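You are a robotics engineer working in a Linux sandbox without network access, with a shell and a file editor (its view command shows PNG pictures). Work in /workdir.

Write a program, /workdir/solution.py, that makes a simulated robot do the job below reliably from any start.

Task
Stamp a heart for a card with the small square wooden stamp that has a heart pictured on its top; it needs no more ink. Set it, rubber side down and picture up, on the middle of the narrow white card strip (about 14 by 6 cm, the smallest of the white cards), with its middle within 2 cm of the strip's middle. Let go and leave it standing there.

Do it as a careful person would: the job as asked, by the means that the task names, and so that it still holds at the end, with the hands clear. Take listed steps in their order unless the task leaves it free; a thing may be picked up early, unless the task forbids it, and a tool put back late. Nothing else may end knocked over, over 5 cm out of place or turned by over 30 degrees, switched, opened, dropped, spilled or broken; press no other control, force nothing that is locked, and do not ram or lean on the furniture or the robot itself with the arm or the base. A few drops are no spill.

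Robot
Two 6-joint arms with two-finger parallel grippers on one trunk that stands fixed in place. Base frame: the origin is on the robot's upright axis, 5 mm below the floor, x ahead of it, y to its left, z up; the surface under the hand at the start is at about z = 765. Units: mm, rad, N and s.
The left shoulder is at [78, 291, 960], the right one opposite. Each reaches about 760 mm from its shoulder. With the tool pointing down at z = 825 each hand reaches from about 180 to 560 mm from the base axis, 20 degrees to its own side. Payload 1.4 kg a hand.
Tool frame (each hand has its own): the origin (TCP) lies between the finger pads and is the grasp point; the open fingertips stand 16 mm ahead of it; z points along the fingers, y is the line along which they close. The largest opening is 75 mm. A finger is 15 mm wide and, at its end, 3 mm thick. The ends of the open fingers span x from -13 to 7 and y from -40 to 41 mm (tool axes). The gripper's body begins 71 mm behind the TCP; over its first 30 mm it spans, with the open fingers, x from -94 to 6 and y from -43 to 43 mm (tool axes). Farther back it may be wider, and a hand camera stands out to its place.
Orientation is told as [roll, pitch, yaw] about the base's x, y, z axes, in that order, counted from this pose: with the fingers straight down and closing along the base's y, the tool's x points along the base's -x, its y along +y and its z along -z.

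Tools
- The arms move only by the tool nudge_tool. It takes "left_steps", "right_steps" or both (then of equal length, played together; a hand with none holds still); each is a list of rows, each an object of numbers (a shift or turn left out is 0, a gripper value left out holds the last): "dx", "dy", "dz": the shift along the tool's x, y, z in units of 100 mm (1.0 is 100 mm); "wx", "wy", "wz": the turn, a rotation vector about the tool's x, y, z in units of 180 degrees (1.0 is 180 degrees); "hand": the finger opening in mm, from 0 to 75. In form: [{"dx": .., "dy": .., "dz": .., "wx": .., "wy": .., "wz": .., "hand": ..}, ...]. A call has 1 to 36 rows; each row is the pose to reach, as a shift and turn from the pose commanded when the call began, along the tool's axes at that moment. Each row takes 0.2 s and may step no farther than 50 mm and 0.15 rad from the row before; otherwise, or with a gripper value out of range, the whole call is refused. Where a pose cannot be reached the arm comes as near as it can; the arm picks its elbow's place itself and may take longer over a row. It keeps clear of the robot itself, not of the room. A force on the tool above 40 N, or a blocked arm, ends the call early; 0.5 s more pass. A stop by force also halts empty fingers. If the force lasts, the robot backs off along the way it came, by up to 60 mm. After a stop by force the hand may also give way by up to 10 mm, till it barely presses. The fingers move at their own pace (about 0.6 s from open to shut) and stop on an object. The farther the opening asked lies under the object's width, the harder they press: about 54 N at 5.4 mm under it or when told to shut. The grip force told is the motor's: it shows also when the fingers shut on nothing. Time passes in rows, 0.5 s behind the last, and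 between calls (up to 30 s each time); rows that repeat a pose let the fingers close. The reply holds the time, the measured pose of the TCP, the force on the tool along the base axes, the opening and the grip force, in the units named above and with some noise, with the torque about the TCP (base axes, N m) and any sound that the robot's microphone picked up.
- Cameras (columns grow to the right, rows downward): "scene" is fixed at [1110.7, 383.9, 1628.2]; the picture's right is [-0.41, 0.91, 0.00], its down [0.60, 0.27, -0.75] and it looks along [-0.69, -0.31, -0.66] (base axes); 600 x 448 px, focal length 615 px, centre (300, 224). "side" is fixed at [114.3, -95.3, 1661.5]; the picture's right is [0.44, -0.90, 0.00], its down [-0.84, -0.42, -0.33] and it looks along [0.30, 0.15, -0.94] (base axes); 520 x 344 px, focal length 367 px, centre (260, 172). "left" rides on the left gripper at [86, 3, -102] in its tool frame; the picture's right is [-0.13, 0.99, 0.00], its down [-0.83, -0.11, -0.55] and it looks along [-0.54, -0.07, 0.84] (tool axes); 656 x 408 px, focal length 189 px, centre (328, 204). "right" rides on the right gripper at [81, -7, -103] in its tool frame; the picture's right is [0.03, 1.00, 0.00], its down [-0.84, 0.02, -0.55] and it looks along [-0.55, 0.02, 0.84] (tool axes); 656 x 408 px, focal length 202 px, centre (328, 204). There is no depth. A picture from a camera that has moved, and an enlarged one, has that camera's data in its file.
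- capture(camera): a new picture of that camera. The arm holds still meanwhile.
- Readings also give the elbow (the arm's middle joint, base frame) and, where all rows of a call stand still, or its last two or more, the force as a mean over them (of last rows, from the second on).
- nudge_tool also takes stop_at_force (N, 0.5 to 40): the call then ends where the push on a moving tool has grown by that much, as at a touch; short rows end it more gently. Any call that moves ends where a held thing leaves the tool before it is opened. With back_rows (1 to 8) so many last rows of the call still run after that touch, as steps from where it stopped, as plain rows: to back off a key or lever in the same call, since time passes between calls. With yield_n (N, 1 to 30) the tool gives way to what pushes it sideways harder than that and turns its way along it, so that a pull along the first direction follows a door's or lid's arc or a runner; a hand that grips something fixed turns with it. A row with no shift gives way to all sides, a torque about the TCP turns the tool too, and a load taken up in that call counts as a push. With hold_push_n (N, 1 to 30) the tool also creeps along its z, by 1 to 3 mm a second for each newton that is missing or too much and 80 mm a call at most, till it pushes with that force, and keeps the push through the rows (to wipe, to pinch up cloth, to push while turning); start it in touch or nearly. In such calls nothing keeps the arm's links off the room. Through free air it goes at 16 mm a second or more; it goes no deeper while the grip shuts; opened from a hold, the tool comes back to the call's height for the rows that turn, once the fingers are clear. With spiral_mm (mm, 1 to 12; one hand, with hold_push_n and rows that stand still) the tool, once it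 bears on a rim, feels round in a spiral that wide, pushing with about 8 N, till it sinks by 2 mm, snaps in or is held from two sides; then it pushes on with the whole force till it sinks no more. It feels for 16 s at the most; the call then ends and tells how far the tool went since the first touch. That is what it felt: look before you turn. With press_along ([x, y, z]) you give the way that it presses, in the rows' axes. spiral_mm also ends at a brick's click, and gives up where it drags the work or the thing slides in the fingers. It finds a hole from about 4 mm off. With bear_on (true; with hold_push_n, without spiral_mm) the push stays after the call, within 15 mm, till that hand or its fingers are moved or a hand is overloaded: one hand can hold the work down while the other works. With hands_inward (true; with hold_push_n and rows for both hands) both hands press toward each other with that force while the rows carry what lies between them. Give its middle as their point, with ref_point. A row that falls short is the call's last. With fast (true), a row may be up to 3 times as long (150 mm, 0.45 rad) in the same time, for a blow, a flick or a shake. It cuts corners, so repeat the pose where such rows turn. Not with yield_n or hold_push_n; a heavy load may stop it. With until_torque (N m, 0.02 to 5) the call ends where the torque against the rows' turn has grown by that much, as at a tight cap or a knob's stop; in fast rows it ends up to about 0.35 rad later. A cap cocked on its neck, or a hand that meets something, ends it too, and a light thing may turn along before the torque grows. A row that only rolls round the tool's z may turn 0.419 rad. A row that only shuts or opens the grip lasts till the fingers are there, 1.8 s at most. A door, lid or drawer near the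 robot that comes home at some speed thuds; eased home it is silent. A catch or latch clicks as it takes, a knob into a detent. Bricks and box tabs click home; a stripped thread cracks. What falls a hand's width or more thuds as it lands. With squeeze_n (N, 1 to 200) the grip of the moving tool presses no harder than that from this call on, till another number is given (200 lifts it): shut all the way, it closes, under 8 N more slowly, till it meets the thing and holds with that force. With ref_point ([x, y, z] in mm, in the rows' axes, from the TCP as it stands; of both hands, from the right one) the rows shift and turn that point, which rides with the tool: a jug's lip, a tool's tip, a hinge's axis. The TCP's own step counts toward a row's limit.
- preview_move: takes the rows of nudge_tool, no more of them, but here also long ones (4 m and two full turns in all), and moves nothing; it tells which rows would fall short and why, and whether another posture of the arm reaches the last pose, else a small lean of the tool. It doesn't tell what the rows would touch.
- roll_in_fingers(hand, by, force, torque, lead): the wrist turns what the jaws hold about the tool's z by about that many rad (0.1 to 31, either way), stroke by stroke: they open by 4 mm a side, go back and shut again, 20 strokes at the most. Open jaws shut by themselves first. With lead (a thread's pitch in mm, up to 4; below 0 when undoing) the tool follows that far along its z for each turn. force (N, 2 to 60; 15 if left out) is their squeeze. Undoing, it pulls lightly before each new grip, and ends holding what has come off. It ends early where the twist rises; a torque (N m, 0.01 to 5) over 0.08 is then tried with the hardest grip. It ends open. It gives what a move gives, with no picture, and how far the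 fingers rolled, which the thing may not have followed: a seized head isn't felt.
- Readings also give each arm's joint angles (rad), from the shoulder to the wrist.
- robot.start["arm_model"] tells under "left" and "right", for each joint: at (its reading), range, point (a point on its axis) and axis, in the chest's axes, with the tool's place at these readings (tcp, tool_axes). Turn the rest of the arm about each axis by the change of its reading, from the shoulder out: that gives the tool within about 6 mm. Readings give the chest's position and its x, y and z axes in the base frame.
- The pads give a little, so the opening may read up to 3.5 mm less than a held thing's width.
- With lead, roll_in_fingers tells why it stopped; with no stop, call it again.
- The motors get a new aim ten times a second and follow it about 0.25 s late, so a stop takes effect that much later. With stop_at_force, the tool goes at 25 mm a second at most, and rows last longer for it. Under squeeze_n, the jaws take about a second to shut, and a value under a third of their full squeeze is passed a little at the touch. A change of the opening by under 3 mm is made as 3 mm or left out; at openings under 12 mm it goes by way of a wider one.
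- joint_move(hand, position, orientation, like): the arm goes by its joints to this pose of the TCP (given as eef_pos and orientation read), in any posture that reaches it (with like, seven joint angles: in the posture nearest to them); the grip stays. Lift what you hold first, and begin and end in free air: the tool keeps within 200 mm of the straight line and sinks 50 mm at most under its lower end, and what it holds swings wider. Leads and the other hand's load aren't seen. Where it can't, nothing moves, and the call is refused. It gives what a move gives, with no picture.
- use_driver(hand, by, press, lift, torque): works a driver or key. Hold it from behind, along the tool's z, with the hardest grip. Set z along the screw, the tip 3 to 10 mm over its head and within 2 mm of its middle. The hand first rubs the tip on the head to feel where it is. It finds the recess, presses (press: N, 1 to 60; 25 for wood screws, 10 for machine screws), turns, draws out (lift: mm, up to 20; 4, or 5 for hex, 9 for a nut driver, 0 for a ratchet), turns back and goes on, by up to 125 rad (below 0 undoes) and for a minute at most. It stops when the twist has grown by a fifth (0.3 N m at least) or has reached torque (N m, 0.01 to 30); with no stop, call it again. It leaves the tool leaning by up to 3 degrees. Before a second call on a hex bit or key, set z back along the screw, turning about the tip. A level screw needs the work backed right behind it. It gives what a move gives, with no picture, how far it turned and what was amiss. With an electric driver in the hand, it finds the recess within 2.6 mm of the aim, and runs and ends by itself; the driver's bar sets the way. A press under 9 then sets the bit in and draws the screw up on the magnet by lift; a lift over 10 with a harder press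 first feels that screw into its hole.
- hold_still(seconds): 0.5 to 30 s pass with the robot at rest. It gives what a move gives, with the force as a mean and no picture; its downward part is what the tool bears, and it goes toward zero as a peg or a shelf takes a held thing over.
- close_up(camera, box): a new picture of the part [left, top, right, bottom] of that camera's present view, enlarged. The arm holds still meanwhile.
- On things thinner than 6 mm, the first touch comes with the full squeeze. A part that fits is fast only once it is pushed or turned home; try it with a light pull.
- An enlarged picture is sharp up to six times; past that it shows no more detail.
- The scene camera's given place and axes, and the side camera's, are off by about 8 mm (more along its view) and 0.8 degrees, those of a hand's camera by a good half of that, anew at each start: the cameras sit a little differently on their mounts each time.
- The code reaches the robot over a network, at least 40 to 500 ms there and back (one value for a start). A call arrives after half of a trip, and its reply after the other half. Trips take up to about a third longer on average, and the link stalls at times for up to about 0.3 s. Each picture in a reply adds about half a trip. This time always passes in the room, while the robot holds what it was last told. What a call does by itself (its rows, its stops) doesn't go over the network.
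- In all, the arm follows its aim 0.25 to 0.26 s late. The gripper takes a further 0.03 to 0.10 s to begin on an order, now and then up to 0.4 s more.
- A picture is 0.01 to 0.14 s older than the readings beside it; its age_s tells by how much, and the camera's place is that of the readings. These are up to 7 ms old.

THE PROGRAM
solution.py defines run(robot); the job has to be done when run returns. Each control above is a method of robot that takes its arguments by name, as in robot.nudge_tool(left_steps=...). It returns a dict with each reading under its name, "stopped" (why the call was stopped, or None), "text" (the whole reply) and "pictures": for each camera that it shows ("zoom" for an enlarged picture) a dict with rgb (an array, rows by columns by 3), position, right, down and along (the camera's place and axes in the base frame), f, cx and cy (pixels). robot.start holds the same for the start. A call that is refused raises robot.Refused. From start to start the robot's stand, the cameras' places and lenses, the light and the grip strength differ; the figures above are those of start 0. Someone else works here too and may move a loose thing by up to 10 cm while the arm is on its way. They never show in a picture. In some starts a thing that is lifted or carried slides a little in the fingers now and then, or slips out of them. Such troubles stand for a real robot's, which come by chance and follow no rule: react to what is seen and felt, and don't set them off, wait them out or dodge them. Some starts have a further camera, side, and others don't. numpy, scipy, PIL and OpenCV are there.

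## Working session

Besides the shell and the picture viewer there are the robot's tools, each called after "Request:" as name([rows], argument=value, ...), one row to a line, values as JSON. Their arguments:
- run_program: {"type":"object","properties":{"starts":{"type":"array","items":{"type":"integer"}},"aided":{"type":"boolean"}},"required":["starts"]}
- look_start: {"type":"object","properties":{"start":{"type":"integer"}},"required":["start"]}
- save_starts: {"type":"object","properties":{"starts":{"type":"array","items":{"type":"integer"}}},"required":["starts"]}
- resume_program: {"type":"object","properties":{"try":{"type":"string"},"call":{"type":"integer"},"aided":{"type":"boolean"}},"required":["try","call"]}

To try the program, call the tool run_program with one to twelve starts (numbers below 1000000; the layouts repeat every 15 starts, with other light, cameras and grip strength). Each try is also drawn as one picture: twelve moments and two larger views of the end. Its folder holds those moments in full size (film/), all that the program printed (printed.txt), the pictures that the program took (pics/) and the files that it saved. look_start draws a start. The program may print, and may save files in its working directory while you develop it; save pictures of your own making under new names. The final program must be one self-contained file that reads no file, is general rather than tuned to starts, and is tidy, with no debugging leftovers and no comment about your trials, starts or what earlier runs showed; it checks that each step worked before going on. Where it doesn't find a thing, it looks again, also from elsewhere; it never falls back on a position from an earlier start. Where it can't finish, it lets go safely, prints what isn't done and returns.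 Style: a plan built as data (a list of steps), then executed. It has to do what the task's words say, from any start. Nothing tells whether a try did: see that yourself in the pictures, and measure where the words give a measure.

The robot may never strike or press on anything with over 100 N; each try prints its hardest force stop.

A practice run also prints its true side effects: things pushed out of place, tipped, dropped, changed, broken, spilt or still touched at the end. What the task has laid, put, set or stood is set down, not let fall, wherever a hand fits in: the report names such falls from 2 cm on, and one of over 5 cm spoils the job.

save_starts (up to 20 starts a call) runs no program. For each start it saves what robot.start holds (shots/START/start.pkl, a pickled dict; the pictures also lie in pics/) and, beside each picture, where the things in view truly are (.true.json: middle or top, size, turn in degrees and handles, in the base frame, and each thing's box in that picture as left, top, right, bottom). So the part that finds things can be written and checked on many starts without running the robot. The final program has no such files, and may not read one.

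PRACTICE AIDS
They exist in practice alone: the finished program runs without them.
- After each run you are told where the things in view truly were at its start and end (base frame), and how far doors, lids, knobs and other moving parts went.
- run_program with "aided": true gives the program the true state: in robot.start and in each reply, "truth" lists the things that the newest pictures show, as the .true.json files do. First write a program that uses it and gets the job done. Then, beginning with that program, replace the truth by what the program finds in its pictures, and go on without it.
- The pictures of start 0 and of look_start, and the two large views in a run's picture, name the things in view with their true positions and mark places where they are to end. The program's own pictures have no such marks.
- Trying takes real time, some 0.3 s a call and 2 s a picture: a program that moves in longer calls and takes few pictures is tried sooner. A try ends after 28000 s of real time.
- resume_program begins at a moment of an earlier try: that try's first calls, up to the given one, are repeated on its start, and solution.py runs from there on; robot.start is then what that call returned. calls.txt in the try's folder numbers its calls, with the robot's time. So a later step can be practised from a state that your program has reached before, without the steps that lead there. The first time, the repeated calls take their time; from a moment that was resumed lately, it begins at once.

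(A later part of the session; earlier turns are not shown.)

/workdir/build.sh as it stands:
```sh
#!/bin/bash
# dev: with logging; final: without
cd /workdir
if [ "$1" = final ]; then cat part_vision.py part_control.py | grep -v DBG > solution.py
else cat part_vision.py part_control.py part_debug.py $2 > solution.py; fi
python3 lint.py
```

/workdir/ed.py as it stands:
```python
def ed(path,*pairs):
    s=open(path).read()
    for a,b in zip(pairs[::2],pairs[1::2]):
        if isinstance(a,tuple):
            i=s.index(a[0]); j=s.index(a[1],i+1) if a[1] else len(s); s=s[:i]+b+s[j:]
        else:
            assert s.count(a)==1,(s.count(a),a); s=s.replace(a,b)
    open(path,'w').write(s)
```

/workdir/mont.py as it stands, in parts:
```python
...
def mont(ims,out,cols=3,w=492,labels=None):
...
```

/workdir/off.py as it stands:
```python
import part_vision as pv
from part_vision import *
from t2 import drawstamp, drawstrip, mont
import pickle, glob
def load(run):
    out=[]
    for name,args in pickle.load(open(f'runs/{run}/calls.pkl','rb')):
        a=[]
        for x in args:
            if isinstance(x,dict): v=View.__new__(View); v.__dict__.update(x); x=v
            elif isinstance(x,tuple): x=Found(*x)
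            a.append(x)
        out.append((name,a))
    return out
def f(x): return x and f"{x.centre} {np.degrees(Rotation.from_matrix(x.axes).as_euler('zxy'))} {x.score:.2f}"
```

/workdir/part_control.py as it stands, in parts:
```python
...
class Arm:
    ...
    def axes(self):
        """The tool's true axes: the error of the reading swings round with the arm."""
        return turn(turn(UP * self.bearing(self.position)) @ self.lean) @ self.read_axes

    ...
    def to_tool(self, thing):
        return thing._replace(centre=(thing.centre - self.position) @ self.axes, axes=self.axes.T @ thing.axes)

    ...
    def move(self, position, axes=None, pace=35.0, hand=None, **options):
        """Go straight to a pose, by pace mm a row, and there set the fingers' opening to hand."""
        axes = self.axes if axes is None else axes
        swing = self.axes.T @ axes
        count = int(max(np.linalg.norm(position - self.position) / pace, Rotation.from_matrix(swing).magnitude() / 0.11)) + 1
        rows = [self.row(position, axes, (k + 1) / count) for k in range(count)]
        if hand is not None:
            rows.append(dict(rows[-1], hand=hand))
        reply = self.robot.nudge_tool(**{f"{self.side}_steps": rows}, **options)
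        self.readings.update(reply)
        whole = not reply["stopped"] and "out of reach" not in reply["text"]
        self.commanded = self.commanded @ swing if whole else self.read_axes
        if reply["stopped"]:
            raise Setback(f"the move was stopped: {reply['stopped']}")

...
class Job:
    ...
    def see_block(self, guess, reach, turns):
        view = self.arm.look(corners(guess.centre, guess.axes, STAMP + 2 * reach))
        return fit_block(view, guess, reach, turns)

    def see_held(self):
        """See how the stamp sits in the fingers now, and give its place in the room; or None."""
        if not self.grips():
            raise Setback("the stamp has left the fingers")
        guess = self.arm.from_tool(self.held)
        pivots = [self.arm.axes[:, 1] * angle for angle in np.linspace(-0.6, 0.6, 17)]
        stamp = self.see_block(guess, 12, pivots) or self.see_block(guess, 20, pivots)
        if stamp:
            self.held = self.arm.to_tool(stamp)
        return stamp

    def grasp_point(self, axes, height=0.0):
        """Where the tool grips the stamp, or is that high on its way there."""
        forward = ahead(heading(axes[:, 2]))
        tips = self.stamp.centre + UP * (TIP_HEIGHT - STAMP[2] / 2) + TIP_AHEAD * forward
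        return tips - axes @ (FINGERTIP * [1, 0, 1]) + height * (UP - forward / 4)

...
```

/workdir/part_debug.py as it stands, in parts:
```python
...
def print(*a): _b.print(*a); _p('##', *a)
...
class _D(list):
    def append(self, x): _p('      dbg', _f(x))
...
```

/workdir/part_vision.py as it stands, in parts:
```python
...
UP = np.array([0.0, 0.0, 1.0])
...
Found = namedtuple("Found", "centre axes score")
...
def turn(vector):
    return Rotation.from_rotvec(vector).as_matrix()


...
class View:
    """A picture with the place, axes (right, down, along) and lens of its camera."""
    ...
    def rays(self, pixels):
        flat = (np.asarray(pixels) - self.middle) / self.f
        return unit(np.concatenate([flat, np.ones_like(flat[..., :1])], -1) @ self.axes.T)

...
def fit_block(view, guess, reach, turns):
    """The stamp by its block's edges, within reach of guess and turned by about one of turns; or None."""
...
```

View /workdir/runs/015_start3005/film.png

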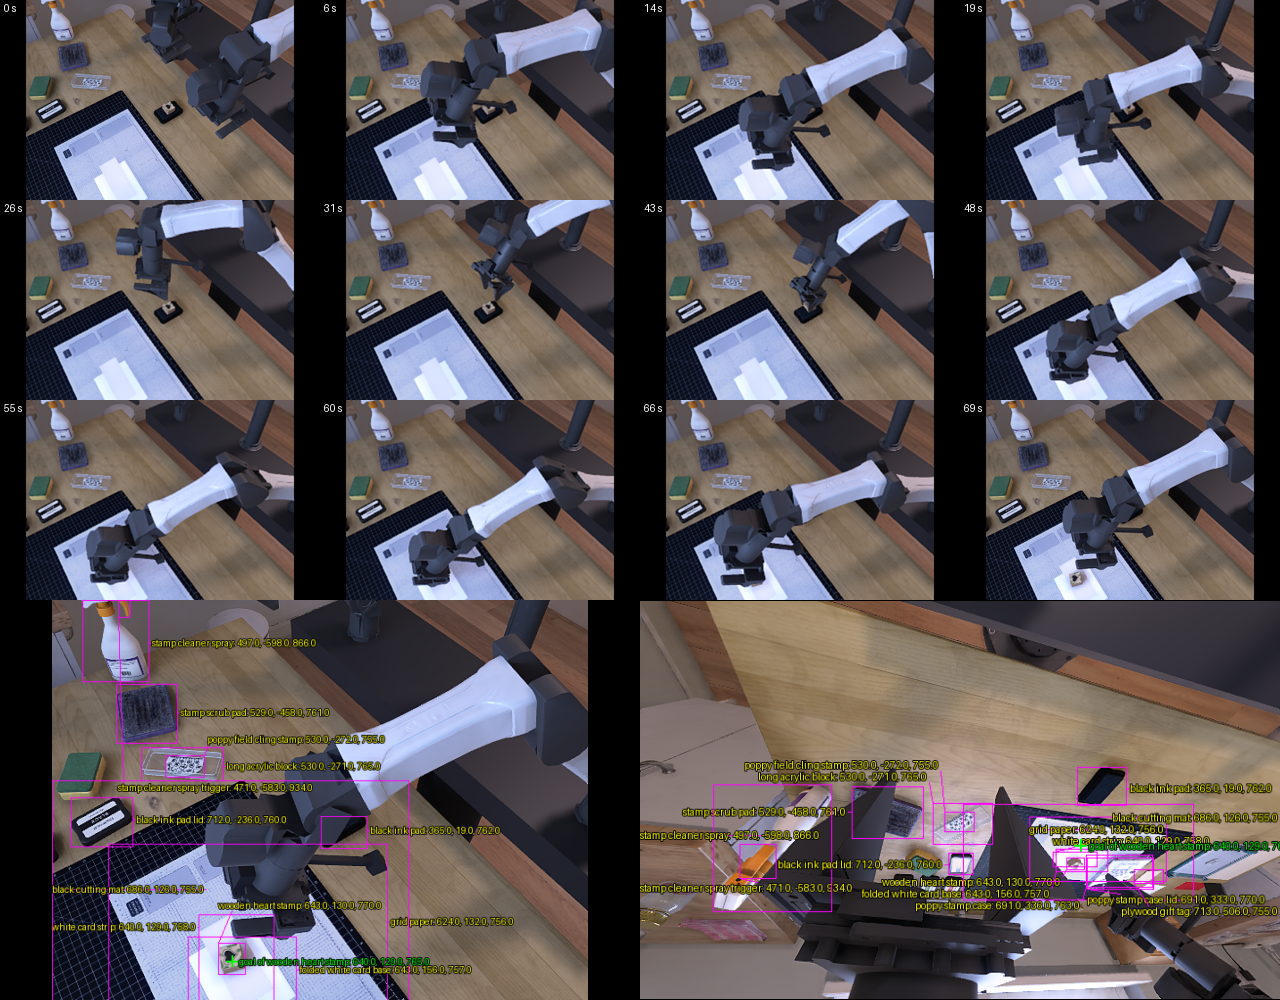

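Request:
run_program(starts=[3006,3007,3008,3009,3010,3011,3012])

```text
start 3006: the program ran to its end; ended at 53 s after 51 calls; force stops 0; side effects: none; picture: runs/016_start3006/film.png
truly, at the start (base frame, mm): wooden heart stamp middle [285.0, 14.0, 797.0], turned -86.0 degrees; white card strip middle [550.0, 146.0, 773.0], its own corners [[519.0, 214.0, 773.0], [524.0, 75.0, 773.0], [581.0, 77.0, 773.0], [576.0, 217.0, 774.0]], 100% lying open; black ink pad middle [285.0, 14.0, 777.0], turned -86.0 degrees; long acrylic block middle [481.0, -264.0, 780.0], turned -72.0 degrees; grid paper middle [533.0, 147.0, 771.0], its own corners [[381.0, 354.0, 771.0], [407.0, -77.0, 771.0], [686.0, -60.0, 771.0], [660.0, 371.0, 771.0]], 100% lying open; poppy field cling stamp middle [481.0, -265.0, 770.0], turned 108.0 degrees; folded white card base middle [550.0, 172.0, 772.0], its own corners [[495.0, 239.0, 773.0], [503.0, 100.0, 773.0], [503.0, 100.0, 771.0], [495.0, 239.0, 771.0]], 52% lying open; poppy stamp case lid middle [584.0, 353.0, 785.0], turned to -0.0 degrees (shut 0.0, open 184.0); poppy stamp case middle [583.0, 356.0, 778.0], turned -76.0 degrees; black cutting mat middle [596.0, 146.0, 769.0], turned -87.0 degrees; black ink pad lid middle [662.0, -219.0, 774.0], turned -83.0 degrees; plywood gift tag middle [578.0, 521.0, 770.0], turned 4.0 degrees; stamp scrub pad middle [472.0, -446.0, 775.0], turned -80.0 degrees
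truly, at the end (base frame, mm): wooden heart stamp middle [553.0, 147.0, 784.0], turned 4.0 degrees; white card strip middle [550.0, 146.0, 773.0], its own corners [[519.0, 214.0, 774.0], [524.0, 75.0, 773.0], [581.0, 77.0, 773.0], [576.0, 217.0, 774.0]], 100% lying open; grid paper middle [533.0, 147.0, 771.0], its own corners [[381.0, 354.0, 771.0], [407.0, -77.0, 771.0], [686.0, -60.0, 771.0], [660.0, 371.0, 771.0]], 100% lying open; folded white card base middle [550.0, 172.0, 772.0], its own corners [[495.0, 239.0, 773.0], [503.0, 100.0, 773.0], [503.0, 100.0, 771.0], [495.0, 239.0, 771.0]], 52% lying open; black cutting mat middle [596.0, 146.0, 769.0], turned -87.0 degrees; dragonfly cling stamp middle [534.0, 298.0, 775.0], turned -76.0 degrees; poppy stamp case lid middle [584.0, 353.0, 785.0], turned to -0.0 degrees (shut 0.0, open 184.0); poppy stamp case middle [583.0, 356.0, 778.0], turned -76.0 degrees; stamp cleaner spray trigger middle [441.0, -578.0, 948.0], turned to -0.0 degrees (shut 0.0, open 20.0); black ink pad middle [285.0, 14.0, 777.0], turned -86.0 degrees; stamp scrub pad middle [472.0, -446.0, 775.0], turned -80.0 degrees; long acrylic block middle [481.0, -264.0, 780.0], turned -72.0 degrees; poppy field cling stamp middle [481.0, -265.0, 770.0], turned 108.0 degrees; stamp cleaner spray middle [468.0, -591.0, 880.0], turned -26.0 degrees; plywood gift tag middle [578.0, 521.0, 770.0], turned 4.0 degrees; wooden star stamp middle [887.0, 199.0, 779.0], turned -165.0 degrees
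truly, parts that move: poppy stamp case lid turns from 0 (shut) to 184 (open) degrees: -0 at the start, -0 to -0 on the way, -0 at the end; stamp cleaner spray trigger turns from 0 (shut) to 20 (open) degrees: -0 at the start, -0 to -0 on the way, -0 at the end
The stamp stands 4.0 mm from the middle of the strip.

start 3007: the program ran to its end; ended at 125 s after 115 calls; force stops 0; side effects: none; picture: runs/016_start3007/film.png
truly, at the start (base frame, mm): wooden heart stamp middle [300.0, -40.0, 797.0], turned -89.0 degrees; white card strip middle [570.0, 79.0, 773.0], its own corners [[542.0, 149.0, 773.0], [541.0, 10.0, 773.0], [598.0, 9.0, 773.0], [599.0, 149.0, 774.0]], 100% lying open; black ink pad middle [300.0, -40.0, 777.0], turned -89.0 degrees; grid paper middle [554.0, 81.0, 771.0], its own corners [[411.0, 295.0, 771.0], [417.0, -136.0, 771.0], [696.0, -133.0, 771.0], [690.0, 299.0, 771.0]], 100% lying open; folded white card base middle [572.0, 106.0, 772.0], its own corners [[520.0, 175.0, 773.0], [521.0, 36.0, 773.0], [521.0, 36.0, 771.0], [520.0, 175.0, 771.0]], 52% lying open; dragonfly cling stamp middle [562.0, 232.0, 775.0], turned -78.0 degrees; long acrylic block middle [460.0, -322.0, 779.0], turned -143.0 degrees; black cutting mat middle [616.0, 78.0, 769.0], turned -89.0 degrees; poppy field cling stamp middle [459.0, -322.0, 770.0], turned 37.0 degrees; poppy stamp case lid middle [614.0, 285.0, 785.0], turned to -0.0 degrees (shut 0.0, open 184.0); poppy stamp case middle [613.0, 287.0, 777.0], turned -78.0 degrees
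truly, at the end (base frame, mm): wooden heart stamp middle [570.0, 77.0, 784.0], turned -1.0 degrees; white card strip middle [569.0, 80.0, 773.0], its own corners [[540.0, 150.0, 773.0], [541.0, 10.0, 773.0], [598.0, 10.0, 773.0], [597.0, 150.0, 774.0]], 100% lying open; grid paper middle [552.0, 82.0, 771.0], its own corners [[411.0, 297.0, 771.0], [413.0, -134.0, 771.0], [693.0, -133.0, 771.0], [690.0, 299.0, 771.0]], 100% lying open; folded white card base middle [570.0, 106.0, 772.0], its own corners [[519.0, 176.0, 773.0], [519.0, 36.0, 773.0], [519.0, 36.0, 771.0], [518.0, 176.0, 771.0]], 52% lying open; black cutting mat middle [616.0, 78.0, 769.0], turned -89.0 degrees; dragonfly cling stamp middle [561.0, 233.0, 775.0], turned -79.0 degrees; poppy stamp case lid middle [613.0, 285.0, 785.0], turned to -0.0 degrees (shut 0.0, open 184.0); poppy stamp case middle [613.0, 288.0, 777.0], turned -79.0 degrees; black ink pad middle [299.0, -40.0, 777.0], turned -89.0 degrees; long acrylic block middle [460.0, -322.0, 779.0], turned -143.0 degrees; poppy field cling stamp middle [459.0, -322.0, 770.0], turned 37.0 degrees; stamp cleaner spray trigger middle [428.0, -638.0, 948.0], turned to -0.0 degrees (shut 0.0, open 20.0); stamp scrub pad middle [463.0, -522.0, 775.0], turned -93.0 degrees; stamp cleaner spray middle [454.0, -653.0, 880.0], turned -29.0 degrees; plywood gift tag middle [647.0, 455.0, 770.0], turned 4.0 degrees; sponge middle [619.0, -426.0, 784.0]
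truly, parts that move: poppy stamp case lid turns from 0 (shut) to 184 (open) degrees: -0 at the start, -0 to -0 on the way, -0 at the end; stamp cleaner spray trigger turns from 0 (shut) to 20 (open) degrees: -0 at the start, -0 to -0 on the way, -0 at the end
Could not see that it stands on the middle: the stamp leans or stands off the middle (by 17 mm)
The stamp stands 2.5 mm from the middle of the strip.

start 3008: the program ran to its end; ended at 52 s after 53 calls; force stops 0; side effects: none; picture: runs/016_start3008/film.png
truly, at the start (base frame, mm): wooden heart stamp middle [290.0, 51.0, 790.0], turned -86.0 degrees; white card strip middle [552.0, 187.0, 766.0], its own corners [[520.0, 255.0, 767.0], [527.0, 115.0, 766.0], [585.0, 119.0, 767.0], [577.0, 258.0, 767.0]], 100% lying open; black ink pad middle [290.0, 51.0, 770.0], turned -86.0 degrees; grid paper middle [536.0, 188.0, 764.0], its own corners [[380.0, 392.0, 764.0], [413.0, -38.0, 764.0], [691.0, -17.0, 764.0], [659.0, 414.0, 764.0]], 100% lying open; folded white card base middle [552.0, 213.0, 765.0], its own corners [[496.0, 279.0, 766.0], [506.0, 140.0, 766.0], [506.0, 140.0, 765.0], [496.0, 279.0, 765.0]], 52% lying open; dragonfly cling stamp middle [534.0, 339.0, 768.0], turned -75.0 degrees; long acrylic block middle [473.0, -208.0, 773.0], turned -27.0 degrees; poppy field cling stamp middle [473.0, -209.0, 763.0], turned 153.0 degrees; black cutting mat middle [598.0, 188.0, 763.0], turned -86.0 degrees; poppy stamp case lid middle [583.0, 394.0, 778.0], turned to -0.0 degrees (shut 0.0, open 184.0); poppy stamp case middle [582.0, 397.0, 771.0], turned -75.0 degrees
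truly, at the end (base frame, mm): wooden heart stamp middle [553.0, 187.0, 777.0], turned 2.0 degrees; white card strip middle [551.0, 187.0, 766.0], its own corners [[519.0, 255.0, 767.0], [527.0, 116.0, 766.0], [584.0, 119.0, 767.0], [576.0, 258.0, 767.0]], 100% lying open; grid paper middle [536.0, 188.0, 764.0], its own corners [[380.0, 392.0, 764.0], [413.0, -38.0, 764.0], [691.0, -17.0, 764.0], [659.0, 414.0, 764.0]], 100% lying open; folded white card base middle [552.0, 214.0, 765.0], its own corners [[496.0, 280.0, 766.0], [506.0, 140.0, 766.0], [506.0, 140.0, 765.0], [496.0, 280.0, 765.0]], 52% lying open; black cutting mat middle [598.0, 188.0, 763.0], turned -86.0 degrees; dragonfly cling stamp middle [534.0, 339.0, 768.0], turned -75.0 degrees; poppy stamp case lid middle [583.0, 394.0, 778.0], turned to -0.0 degrees (shut 0.0, open 184.0); poppy stamp case middle [582.0, 397.0, 771.0], turned -75.0 degrees; stamp cleaner spray trigger middle [454.0, -538.0, 941.0], turned to -0.0 degrees (shut 0.0, open 20.0); black ink pad middle [290.0, 51.0, 770.0], turned -85.0 degrees; stamp scrub pad middle [484.0, -411.0, 769.0], turned -112.0 degrees; stamp cleaner spray middle [482.0, -551.0, 873.0], turned -26.0 degrees; long acrylic block middle [473.0, -208.0, 773.0], turned -27.0 degrees; poppy field cling stamp middle [473.0, -209.0, 763.0], turned 153.0 degrees; plywood gift tag middle [605.0, 567.0, 763.0], turned 7.0 degrees; sponge middle [623.0, -299.0, 777.0]
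truly, parts that move: poppy stamp case lid turns from 0 (shut) to 184 (open) degrees: -0 at the start, -0 to -0 on the way, -0 at the end; stamp cleaner spray trigger turns from 0 (shut) to 20 (open) degrees: -0 at the start, -0 to -0 on the way, -0 at the end
The stamp stands 2.5 mm from the middle of the strip.

start 3009: the program ran to its end; ended at 60 s after 49 calls; force stops 0; side effects: none; picture: runs/016_start3009/film.png
truly, at the start (base frame, mm): wooden heart stamp middle [334.0, -82.0, 780.0], turned -96.0 degrees; white card strip middle [617.0, 4.0, 755.0], its own corners [[598.0, 77.0, 756.0], [580.0, -62.0, 755.0], [636.0, -69.0, 756.0], [654.0, 70.0, 756.0]], 100% lying open; black ink pad middle [334.0, -82.0, 759.0], turned -96.0 degrees; grid paper middle [601.0, 8.0, 753.0], its own corners [[485.0, 238.0, 753.0], [439.0, -192.0, 753.0], [717.0, -222.0, 753.0], [763.0, 208.0, 753.0]], 100% lying open; long acrylic block middle [463.0, -394.0, 762.0], turned -146.0 degrees; folded white card base middle [622.0, 30.0, 754.0], its own corners [[579.0, 105.0, 755.0], [563.0, -33.0, 755.0], [563.0, -33.0, 754.0], [578.0, 105.0, 754.0]], 52% lying open; dragonfly cling stamp middle [627.0, 157.0, 757.0], turned -85.0 degrees; poppy field cling stamp middle [463.0, -394.0, 752.0], turned 34.0 degrees; black cutting mat middle [663.0, -3.0, 752.0], turned -96.0 degrees; poppy stamp case lid middle [685.0, 202.0, 767.0], turned to -0.0 degrees (shut 0.0, open 184.0); poppy stamp case middle [685.0, 206.0, 760.0], turned -85.0 degrees
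truly, at the end (base frame, mm): wooden heart stamp middle [618.0, 7.0, 767.0], turned -153.0 degrees; white card strip middle [617.0, 5.0, 755.0], its own corners [[598.0, 78.0, 756.0], [579.0, -60.0, 756.0], [636.0, -68.0, 756.0], [655.0, 70.0, 756.0]], 100% lying open; grid paper middle [601.0, 8.0, 753.0], its own corners [[485.0, 238.0, 753.0], [439.0, -192.0, 753.0], [717.0, -222.0, 753.0], [763.0, 208.0, 753.0]], 100% lying open; folded white card base middle [622.0, 31.0, 754.0], its own corners [[579.0, 106.0, 755.0], [563.0, -33.0, 755.0], [563.0, -33.0, 754.0], [579.0, 106.0, 754.0]], 52% lying open; black cutting mat middle [663.0, -3.0, 752.0], turned -96.0 degrees; dragonfly cling stamp middle [627.0, 157.0, 757.0], turned -85.0 degrees; black ink pad middle [334.0, -82.0, 759.0], turned -96.0 degrees; poppy stamp case lid middle [685.0, 203.0, 767.0], turned to -0.0 degrees (shut 0.0, open 184.0); poppy stamp case middle [685.0, 206.0, 760.0], turned -85.0 degrees; black ink pad lid middle [664.0, -374.0, 757.0], turned -65.0 degrees; long acrylic block middle [463.0, -394.0, 762.0], turned -146.0 degrees; poppy field cling stamp middle [463.0, -394.0, 752.0], turned 34.0 degrees; wooden fern stamp middle [948.0, -77.0, 762.0], turned -85.0 degrees; wooden star stamp middle [958.0, -7.0, 762.0], turned -148.0 degrees; square acrylic block middle [929.0, -185.0, 758.0], turned -83.0 degrees; plate of the stamping platform middle [596.0, 534.0, 765.0], turned to -0.2 degrees (shut 0.0, open 108.0)
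truly, parts that move: poppy stamp case lid turns from 0 (shut) to 184 (open) degrees: -0 at the start, -0 to -0 on the way, -0 at the end; plate of the stamping platform turns from 0 (shut) to 108 (open) degrees: -0.2 at the start, -0.2 to -0.2 on the way, -0.2 at the end
The stamp stands 3.1 mm from the middle of the strip.

start 3010: the program ran to its end; ended at 55 s after 51 calls; force stops 0; side effects: none; picture: runs/016_start3010/film.png
truly, at the start (base frame, mm): wooden heart stamp middle [355.0, 27.0, 784.0], turned -88.0 degrees; white card strip middle [623.0, 152.0, 759.0], its own corners [[593.0, 221.0, 760.0], [595.0, 81.0, 760.0], [652.0, 82.0, 760.0], [651.0, 222.0, 760.0]], 100% lying open; black ink pad middle [355.0, 27.0, 763.0], turned -88.0 degrees; grid paper middle [606.0, 153.0, 758.0], its own corners [[460.0, 365.0, 758.0], [474.0, -67.0, 758.0], [753.0, -58.0, 758.0], [739.0, 374.0, 758.0]], 100% lying open; long acrylic block middle [543.0, -255.0, 766.0], turned -117.0 degrees; folded white card base middle [624.0, 178.0, 758.0], its own corners [[571.0, 247.0, 759.0], [575.0, 107.0, 759.0], [575.0, 107.0, 758.0], [571.0, 247.0, 758.0]], 52% lying open; poppy field cling stamp middle [543.0, -255.0, 756.0], turned 63.0 degrees; poppy stamp case lid middle [662.0, 358.0, 771.0], turned to -0.0 degrees (shut 0.0, open 184.0); poppy stamp case middle [662.0, 360.0, 764.0], turned -77.0 degrees; black cutting mat middle [669.0, 151.0, 756.0], turned -88.0 degrees
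truly, at the end (base frame, mm): wooden heart stamp middle [625.0, 152.0, 771.0], turned 0.0 degrees; white card strip middle [623.0, 152.0, 759.0], its own corners [[593.0, 221.0, 760.0], [595.0, 81.0, 760.0], [652.0, 82.0, 760.0], [651.0, 222.0, 760.0]], 100% lying open; grid paper middle [606.0, 153.0, 758.0], its own corners [[460.0, 365.0, 758.0], [474.0, -67.0, 758.0], [753.0, -58.0, 758.0], [739.0, 374.0, 758.0]], 100% lying open; folded white card base middle [624.0, 178.0, 758.0], its own corners [[571.0, 247.0, 759.0], [575.0, 107.0, 759.0], [575.0, 107.0, 758.0], [571.0, 247.0, 758.0]], 52% lying open; black cutting mat middle [669.0, 151.0, 756.0], turned -88.0 degrees; dragonfly cling stamp middle [611.0, 304.0, 761.0], turned -77.0 degrees; poppy stamp case lid middle [662.0, 358.0, 771.0], turned to -0.0 degrees (shut 0.0, open 184.0); poppy stamp case middle [662.0, 360.0, 764.0], turned -77.0 degrees; black ink pad middle [354.0, 27.0, 763.0], turned -88.0 degrees; stamp cleaner spray trigger middle [494.0, -568.0, 935.0], turned to -0.0 degrees (shut 0.0, open 20.0); long acrylic block middle [543.0, -255.0, 766.0], turned -117.0 degrees; stamp scrub pad middle [547.0, -441.0, 762.0], turned -61.0 degrees; poppy field cling stamp middle [543.0, -255.0, 756.0], turned 63.0 degrees; stamp cleaner spray middle [521.0, -583.0, 867.0], turned -28.0 degrees; plywood gift tag middle [693.0, 529.0, 756.0], turned 5.0 degrees; wooden star stamp middle [958.0, 189.0, 766.0], turned -150.0 degrees
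truly, parts that move: poppy stamp case lid turns from 0 (shut) to 184 (open) degrees: -0 at the start, -0 to -0 on the way, -0 at the end; stamp cleaner spray trigger turns from 0 (shut) to 20 (open) degrees: -0 at the start, -0 to -0 on the way, -0 at the end
The stamp stands 1.8 mm from the middle of the strip.

start 3011: the program ran to its end; ended at 61 s after 59 calls; force stops 0; side effects: none; picture: runs/016_start3011/film.png
truly, at the start (base frame, mm): wooden heart stamp middle [328.0, -60.0, 792.0], turned -96.0 degrees; white card strip middle [610.0, 29.0, 767.0], its own corners [[590.0, 102.0, 768.0], [573.0, -37.0, 768.0], [630.0, -44.0, 768.0], [647.0, 95.0, 768.0]], 100% lying open; black ink pad middle [328.0, -60.0, 771.0], turned -96.0 degrees; grid paper middle [594.0, 33.0, 766.0], its own corners [[476.0, 261.0, 766.0], [433.0, -168.0, 766.0], [711.0, -196.0, 766.0], [754.0, 234.0, 766.0]], 100% lying open; folded white card base middle [614.0, 55.0, 766.0], its own corners [[570.0, 130.0, 767.0], [556.0, -9.0, 767.0], [556.0, -9.0, 766.0], [570.0, 130.0, 766.0]], 52% lying open; long acrylic block middle [468.0, -373.0, 774.0], turned -121.0 degrees; dragonfly cling stamp middle [619.0, 181.0, 769.0], turned -85.0 degrees; poppy field cling stamp middle [467.0, -373.0, 764.0], turned 59.0 degrees; black cutting mat middle [655.0, 22.0, 764.0], turned -96.0 degrees; poppy stamp case lid middle [676.0, 228.0, 779.0], turned to -0.0 degrees (shut 0.0, open 184.0); poppy stamp case middle [676.0, 231.0, 772.0], turned -85.0 degrees
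truly, at the end (base frame, mm): wooden heart stamp middle [611.0, 31.0, 779.0], turned -26.0 degrees; white card strip middle [610.0, 29.0, 767.0], its own corners [[590.0, 102.0, 768.0], [573.0, -37.0, 768.0], [630.0, -44.0, 768.0], [647.0, 95.0, 768.0]], 100% lying open; grid paper middle [594.0, 33.0, 766.0], its own corners [[476.0, 261.0, 766.0], [433.0, -168.0, 766.0], [711.0, -196.0, 766.0], [754.0, 234.0, 766.0]], 100% lying open; folded white card base middle [614.0, 55.0, 766.0], its own corners [[570.0, 130.0, 767.0], [556.0, -9.0, 767.0], [556.0, -9.0, 766.0], [570.0, 130.0, 766.0]], 52% lying open; black cutting mat middle [655.0, 22.0, 764.0], turned -96.0 degrees; dragonfly cling stamp middle [619.0, 181.0, 769.0], turned -85.0 degrees; poppy stamp case lid middle [676.0, 228.0, 779.0], turned to -0.0 degrees (shut 0.0, open 184.0); poppy stamp case middle [676.0, 231.0, 772.0], turned -85.0 degrees; black ink pad middle [327.0, -59.0, 771.0], turned -96.0 degrees; long acrylic block middle [468.0, -373.0, 774.0], turned -121.0 degrees; poppy field cling stamp middle [467.0, -373.0, 764.0], turned 59.0 degrees; stamp cleaner spray trigger middle [387.0, -668.0, 943.0], turned to -0.0 degrees (shut 0.0, open 20.0); stamp scrub pad middle [442.0, -554.0, 770.0], turned -96.0 degrees; plywood gift tag middle [712.0, 389.0, 764.0], turned -5.0 degrees; stamp cleaner spray middle [412.0, -686.0, 875.0], turned -36.0 degrees; wooden star stamp middle [955.0, 39.0, 774.0], turned -121.0 degrees
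truly, parts that move: poppy stamp case lid turns from 0 (shut) to 184 (open) degrees: -0 at the start, -0 to -0 on the way, -0 at the end; plate of the stamping platform turns from 0 (shut) to 108 (open) degrees: -0.2 at the start, -0.2 to -0.2 on the way, -0.2 at the end; stamp cleaner spray trigger turns from 0 (shut) to 20 (open) degrees: -0 at the start, -0 to -0 on the way, -0 at the end
The stamp stands 2.5 mm from the middle of the strip.

start 3012: the program ran to its end; ended at 52 s after 51 calls; force stops 0; side effects: none; picture: runs/016_start3012/film.png
truly, at the start (base frame, mm): wooden heart stamp middle [315.0, -68.0, 790.0], turned -93.0 degrees; white card strip middle [593.0, 32.0, 765.0], its own corners [[570.0, 104.0, 766.0], [559.0, -35.0, 765.0], [616.0, -40.0, 766.0], [627.0, 100.0, 766.0]], 100% lying open; black ink pad middle [315.0, -68.0, 769.0], turned -93.0 degrees; long acrylic block middle [458.0, -356.0, 772.0], turned -143.0 degrees; poppy field cling stamp middle [457.0, -356.0, 762.0], turned 37.0 degrees; grid paper middle [577.0, 35.0, 763.0], its own corners [[449.0, 259.0, 763.0], [425.0, -172.0, 763.0], [704.0, -188.0, 763.0], [728.0, 243.0, 763.0]], 100% lying open; folded white card base middle [597.0, 59.0, 764.0], its own corners [[549.0, 132.0, 765.0], [541.0, -8.0, 765.0], [541.0, -8.0, 764.0], [549.0, 132.0, 764.0]], 52% lying open; black cutting mat middle [639.0, 28.0, 762.0], turned -93.0 degrees; poppy stamp case lid middle [651.0, 234.0, 777.0], turned to -0.0 degrees (shut 0.0, open 184.0); poppy stamp case middle [650.0, 237.0, 770.0], turned -82.0 degrees
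truly, at the end (base frame, mm): wooden heart stamp middle [597.0, 32.0, 777.0], turned -4.0 degrees; white card strip middle [593.0, 32.0, 765.0], its own corners [[570.0, 104.0, 766.0], [559.0, -35.0, 766.0], [616.0, -40.0, 766.0], [627.0, 100.0, 766.0]], 100% lying open; grid paper middle [577.0, 35.0, 763.0], its own corners [[449.0, 259.0, 763.0], [425.0, -172.0, 763.0], [704.0, -188.0, 763.0], [728.0, 243.0, 763.0]], 100% lying open; folded white card base middle [597.0, 59.0, 764.0], its own corners [[549.0, 132.0, 765.0], [541.0, -8.0, 765.0], [541.0, -8.0, 764.0], [549.0, 132.0, 764.0]], 52% lying open; black cutting mat middle [639.0, 28.0, 762.0], turned -93.0 degrees; dragonfly cling stamp middle [595.0, 185.0, 767.0], turned -82.0 degrees; poppy stamp case lid middle [651.0, 234.0, 777.0], turned to -0.0 degrees (shut 0.0, open 184.0); poppy stamp case middle [650.0, 237.0, 770.0], turned -82.0 degrees; black ink pad middle [314.0, -68.0, 769.0], turned -93.0 degrees; long acrylic block middle [458.0, -356.0, 772.0], turned -143.0 degrees; poppy field cling stamp middle [457.0, -356.0, 762.0], turned 37.0 degrees; stamp cleaner spray trigger middle [401.0, -674.0, 941.0], turned to -0.0 degrees (shut 0.0, open 20.0); stamp scrub pad middle [465.0, -563.0, 768.0], turned -94.0 degrees; plywood gift tag middle [696.0, 402.0, 762.0], turned 0.0 degrees; stamp cleaner spray middle [427.0, -690.0, 873.0], turned -33.0 degrees; wooden star stamp middle [938.0, 51.0, 772.0], turned -130.0 degrees
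truly, parts that move: poppy stamp case lid turns from 0 (shut) to 184 (open) degrees: -0 at the start, -0 to -0 on the way, -0 at the end; stamp cleaner spray trigger turns from 0 (shut) to 20 (open) degrees: -0 at the start, -0 to -0 on the way, -0 at the end
The stamp stands 4.5 mm from the middle of the strip.
```

```bash
cd /workdir && sed -n '28,62p' runs/016_start3007/calls.txt | awk '{printf "%s:%s:%s ", $1,$2,substr($4,1,5)}'; echo; ls runs/016_start3007/pics | grep png | tr '\n' ' ' | cut -c1-900; echo; python3 - <<'E'
import glob,json,cv2,numpy as np
from off import mont
fs=sorted(glob.glob('runs/016_start3007/pics/*zoom*.png'))
ims=[];lab=[]
for p in fs[6:22]:
    j=json.load(open(p[:-4]+'.json')); ims.append(cv2.imread(p)[...,::-1].copy()); lab.append(p.split('/')[-1][:3]+' '+str(np.round(j['position']).astype(int)))
mont(ims,'m.png',6,300,lab)
E
```

```text
28:33.4:close 29:35.8:nudge 30:37.0:nudge 31:38.2:nudge 32:38.4:previ 33:42.4:nudge 34:42.8:close 35:43.7:close 36:45.0:close 37:46.6:previ 38:46.8:previ 39:47.1:previ 40:47.4:previ 41:47.8:previ 42:49.6:nudge 43:49.9:close 44:50.8:close 45:51.9:previ 46:52.2:previ 47:52.5:previ 48:52.9:previ 49:53.2:previ 50:53.4:previ 51:54.4:nudge 52:54.7:close 53:55.7:close 54:57.3:previ 55:57.5:previ 56:57.9:previ 57:58.2:previ 58:58.5:previ 59:58.8:previ 60:59.7:nudge 61:60.0:close 62:61.1:close 
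000_left.png 000_right.png 000_scene.png 000_side.png 001_left.png 002_right.png 006_left.png 007_zoom.png 010_zoom.png 012_zoom.png 014_zoom.png 017_left.png 018_zoom.png 020_zoom.png 029_zoom.png 031_zoom.png 033_zoom.png 041_zoom.png 042_zoom.png 043_zoom.png 051_zoom.png 052_zoom.png 061_zoom.png 062_zoom.png 071_zoom.png 072_zoom.png 075_zoom.png 086_zoom.png 087_zoom.png 091_left.png 092_zoom.png 094_zoom.png 102_zoom.png 104_zoom.png 107_zoom.png 114_zoom.png 115_zoom.png 119_zoom.png 120_zoom.png 125_zoom.png 135_zoom.png 136_zoom.png 
```

View /workdir/m.png

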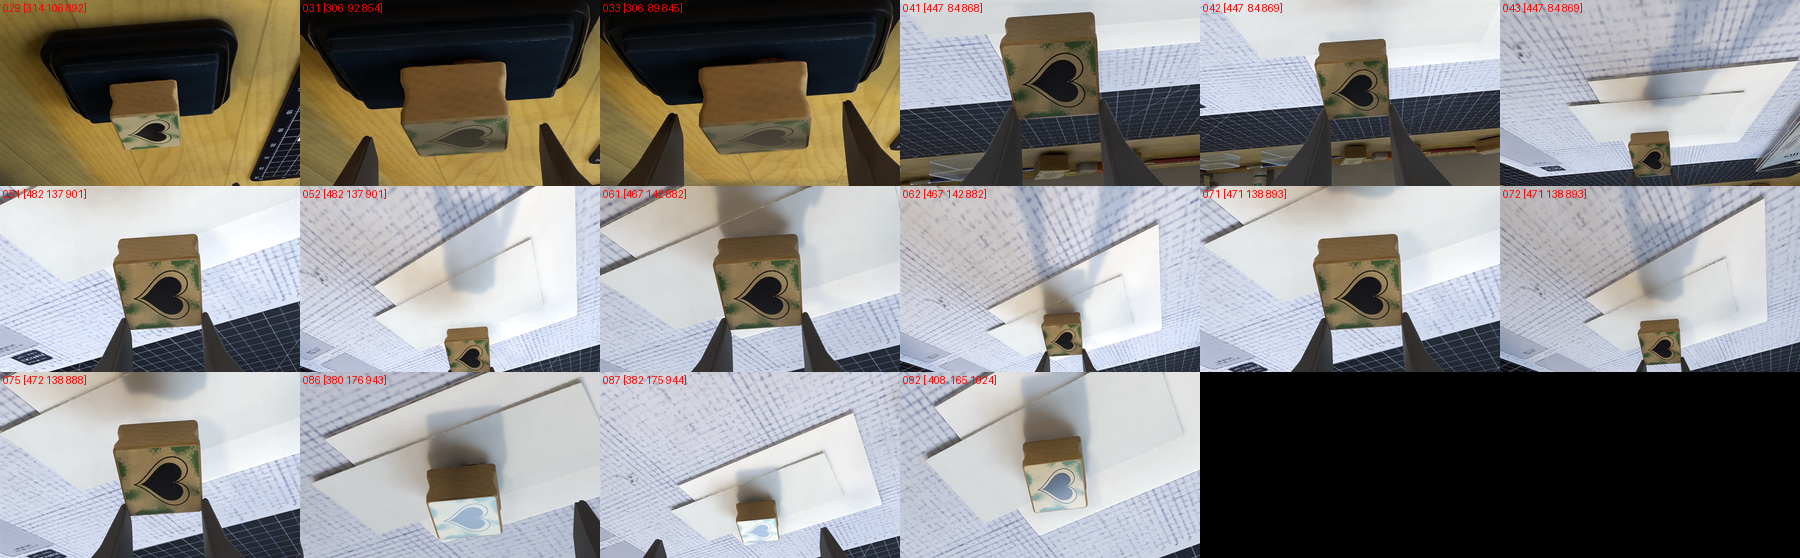

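```bash
cd /workdir && python3 - <<'E'
from ed import ed
ed('part_control.py',
('        pivots = [self.arm.axes[:, 1] * angle','    def grasp_point'),
'''        for reach, most in ((12, 0.6), (22, 0.9)):
            pivots = [self.arm.axes[:, 1] * angle for angle in np.arange(-most, most + 0.01, 0.075)]
            stamp = self.see_block(guess, reach, pivots)
            if stamp:
                self.held = self.arm.to_tool(stamp)
                return stamp
        return None

''',
'''        count = int(max(np.linalg.norm(position - self.position) / pace, Rotation.from_matrix(swing).magnitude() / 0.11)) + 1
''','''        distance, angle = np.linalg.norm(position - self.position), Rotation.from_matrix(swing).magnitude()
        count = int(max(distance / pace, angle / 0.11)) + 1
''')
s=open('part_vision.py').read().replace('trials','guesses'); open('part_vision.py','w').write(s)
E
./build.sh final; awk 'length>120{print FNR": "length}' solution.py; python3 - <<'E'
import json,cv2,time,resource
from solution import *
def view(n):
    p=f'runs/016_start3007/pics/{n}_zoom'; j=json.load(open(p+'.json')); j['rgb']=cv2.imread(p+'.png')[...,::-1]; return View(j)
v=view('033'); c=v.origin+v.rays(v.size*[.52,.55])*128; 
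g=fit_block(v,Found(c,turn(UP*-np.pi/2),0),14,[UP*a for a in(0,-.08,.08)]); print('at grip',g.score)
for n in ('042','043'):
    w=view(n); R=w.axes@v.axes.T; guess=Found(w.origin+R@(g.centre-v.origin),R@g.axes,0); y=guess.axes[:,np.abs(guess.axes[1]).argmax()]
    t=time.time(); s=fit_block(w,guess,22,[y*a for a in np.arange(-.9,.91,.075)])
    print(n,s and (round(s.score,2),np.round(s.centre-guess.centre),round(np.degrees(Rotation.from_matrix(s.axes@guess.axes.T).magnitude()))),round(time.time()-t,1),resource.getrusage(0).ru_maxrss//1024)
E
```

```text
at grip 0.956306024347984
042 (0.95, array([  1.,  -0., -16.]), 28) 1.4 196
043 (0.77, array([  1.,  -0., -16.]), 28) 1.3 200
```

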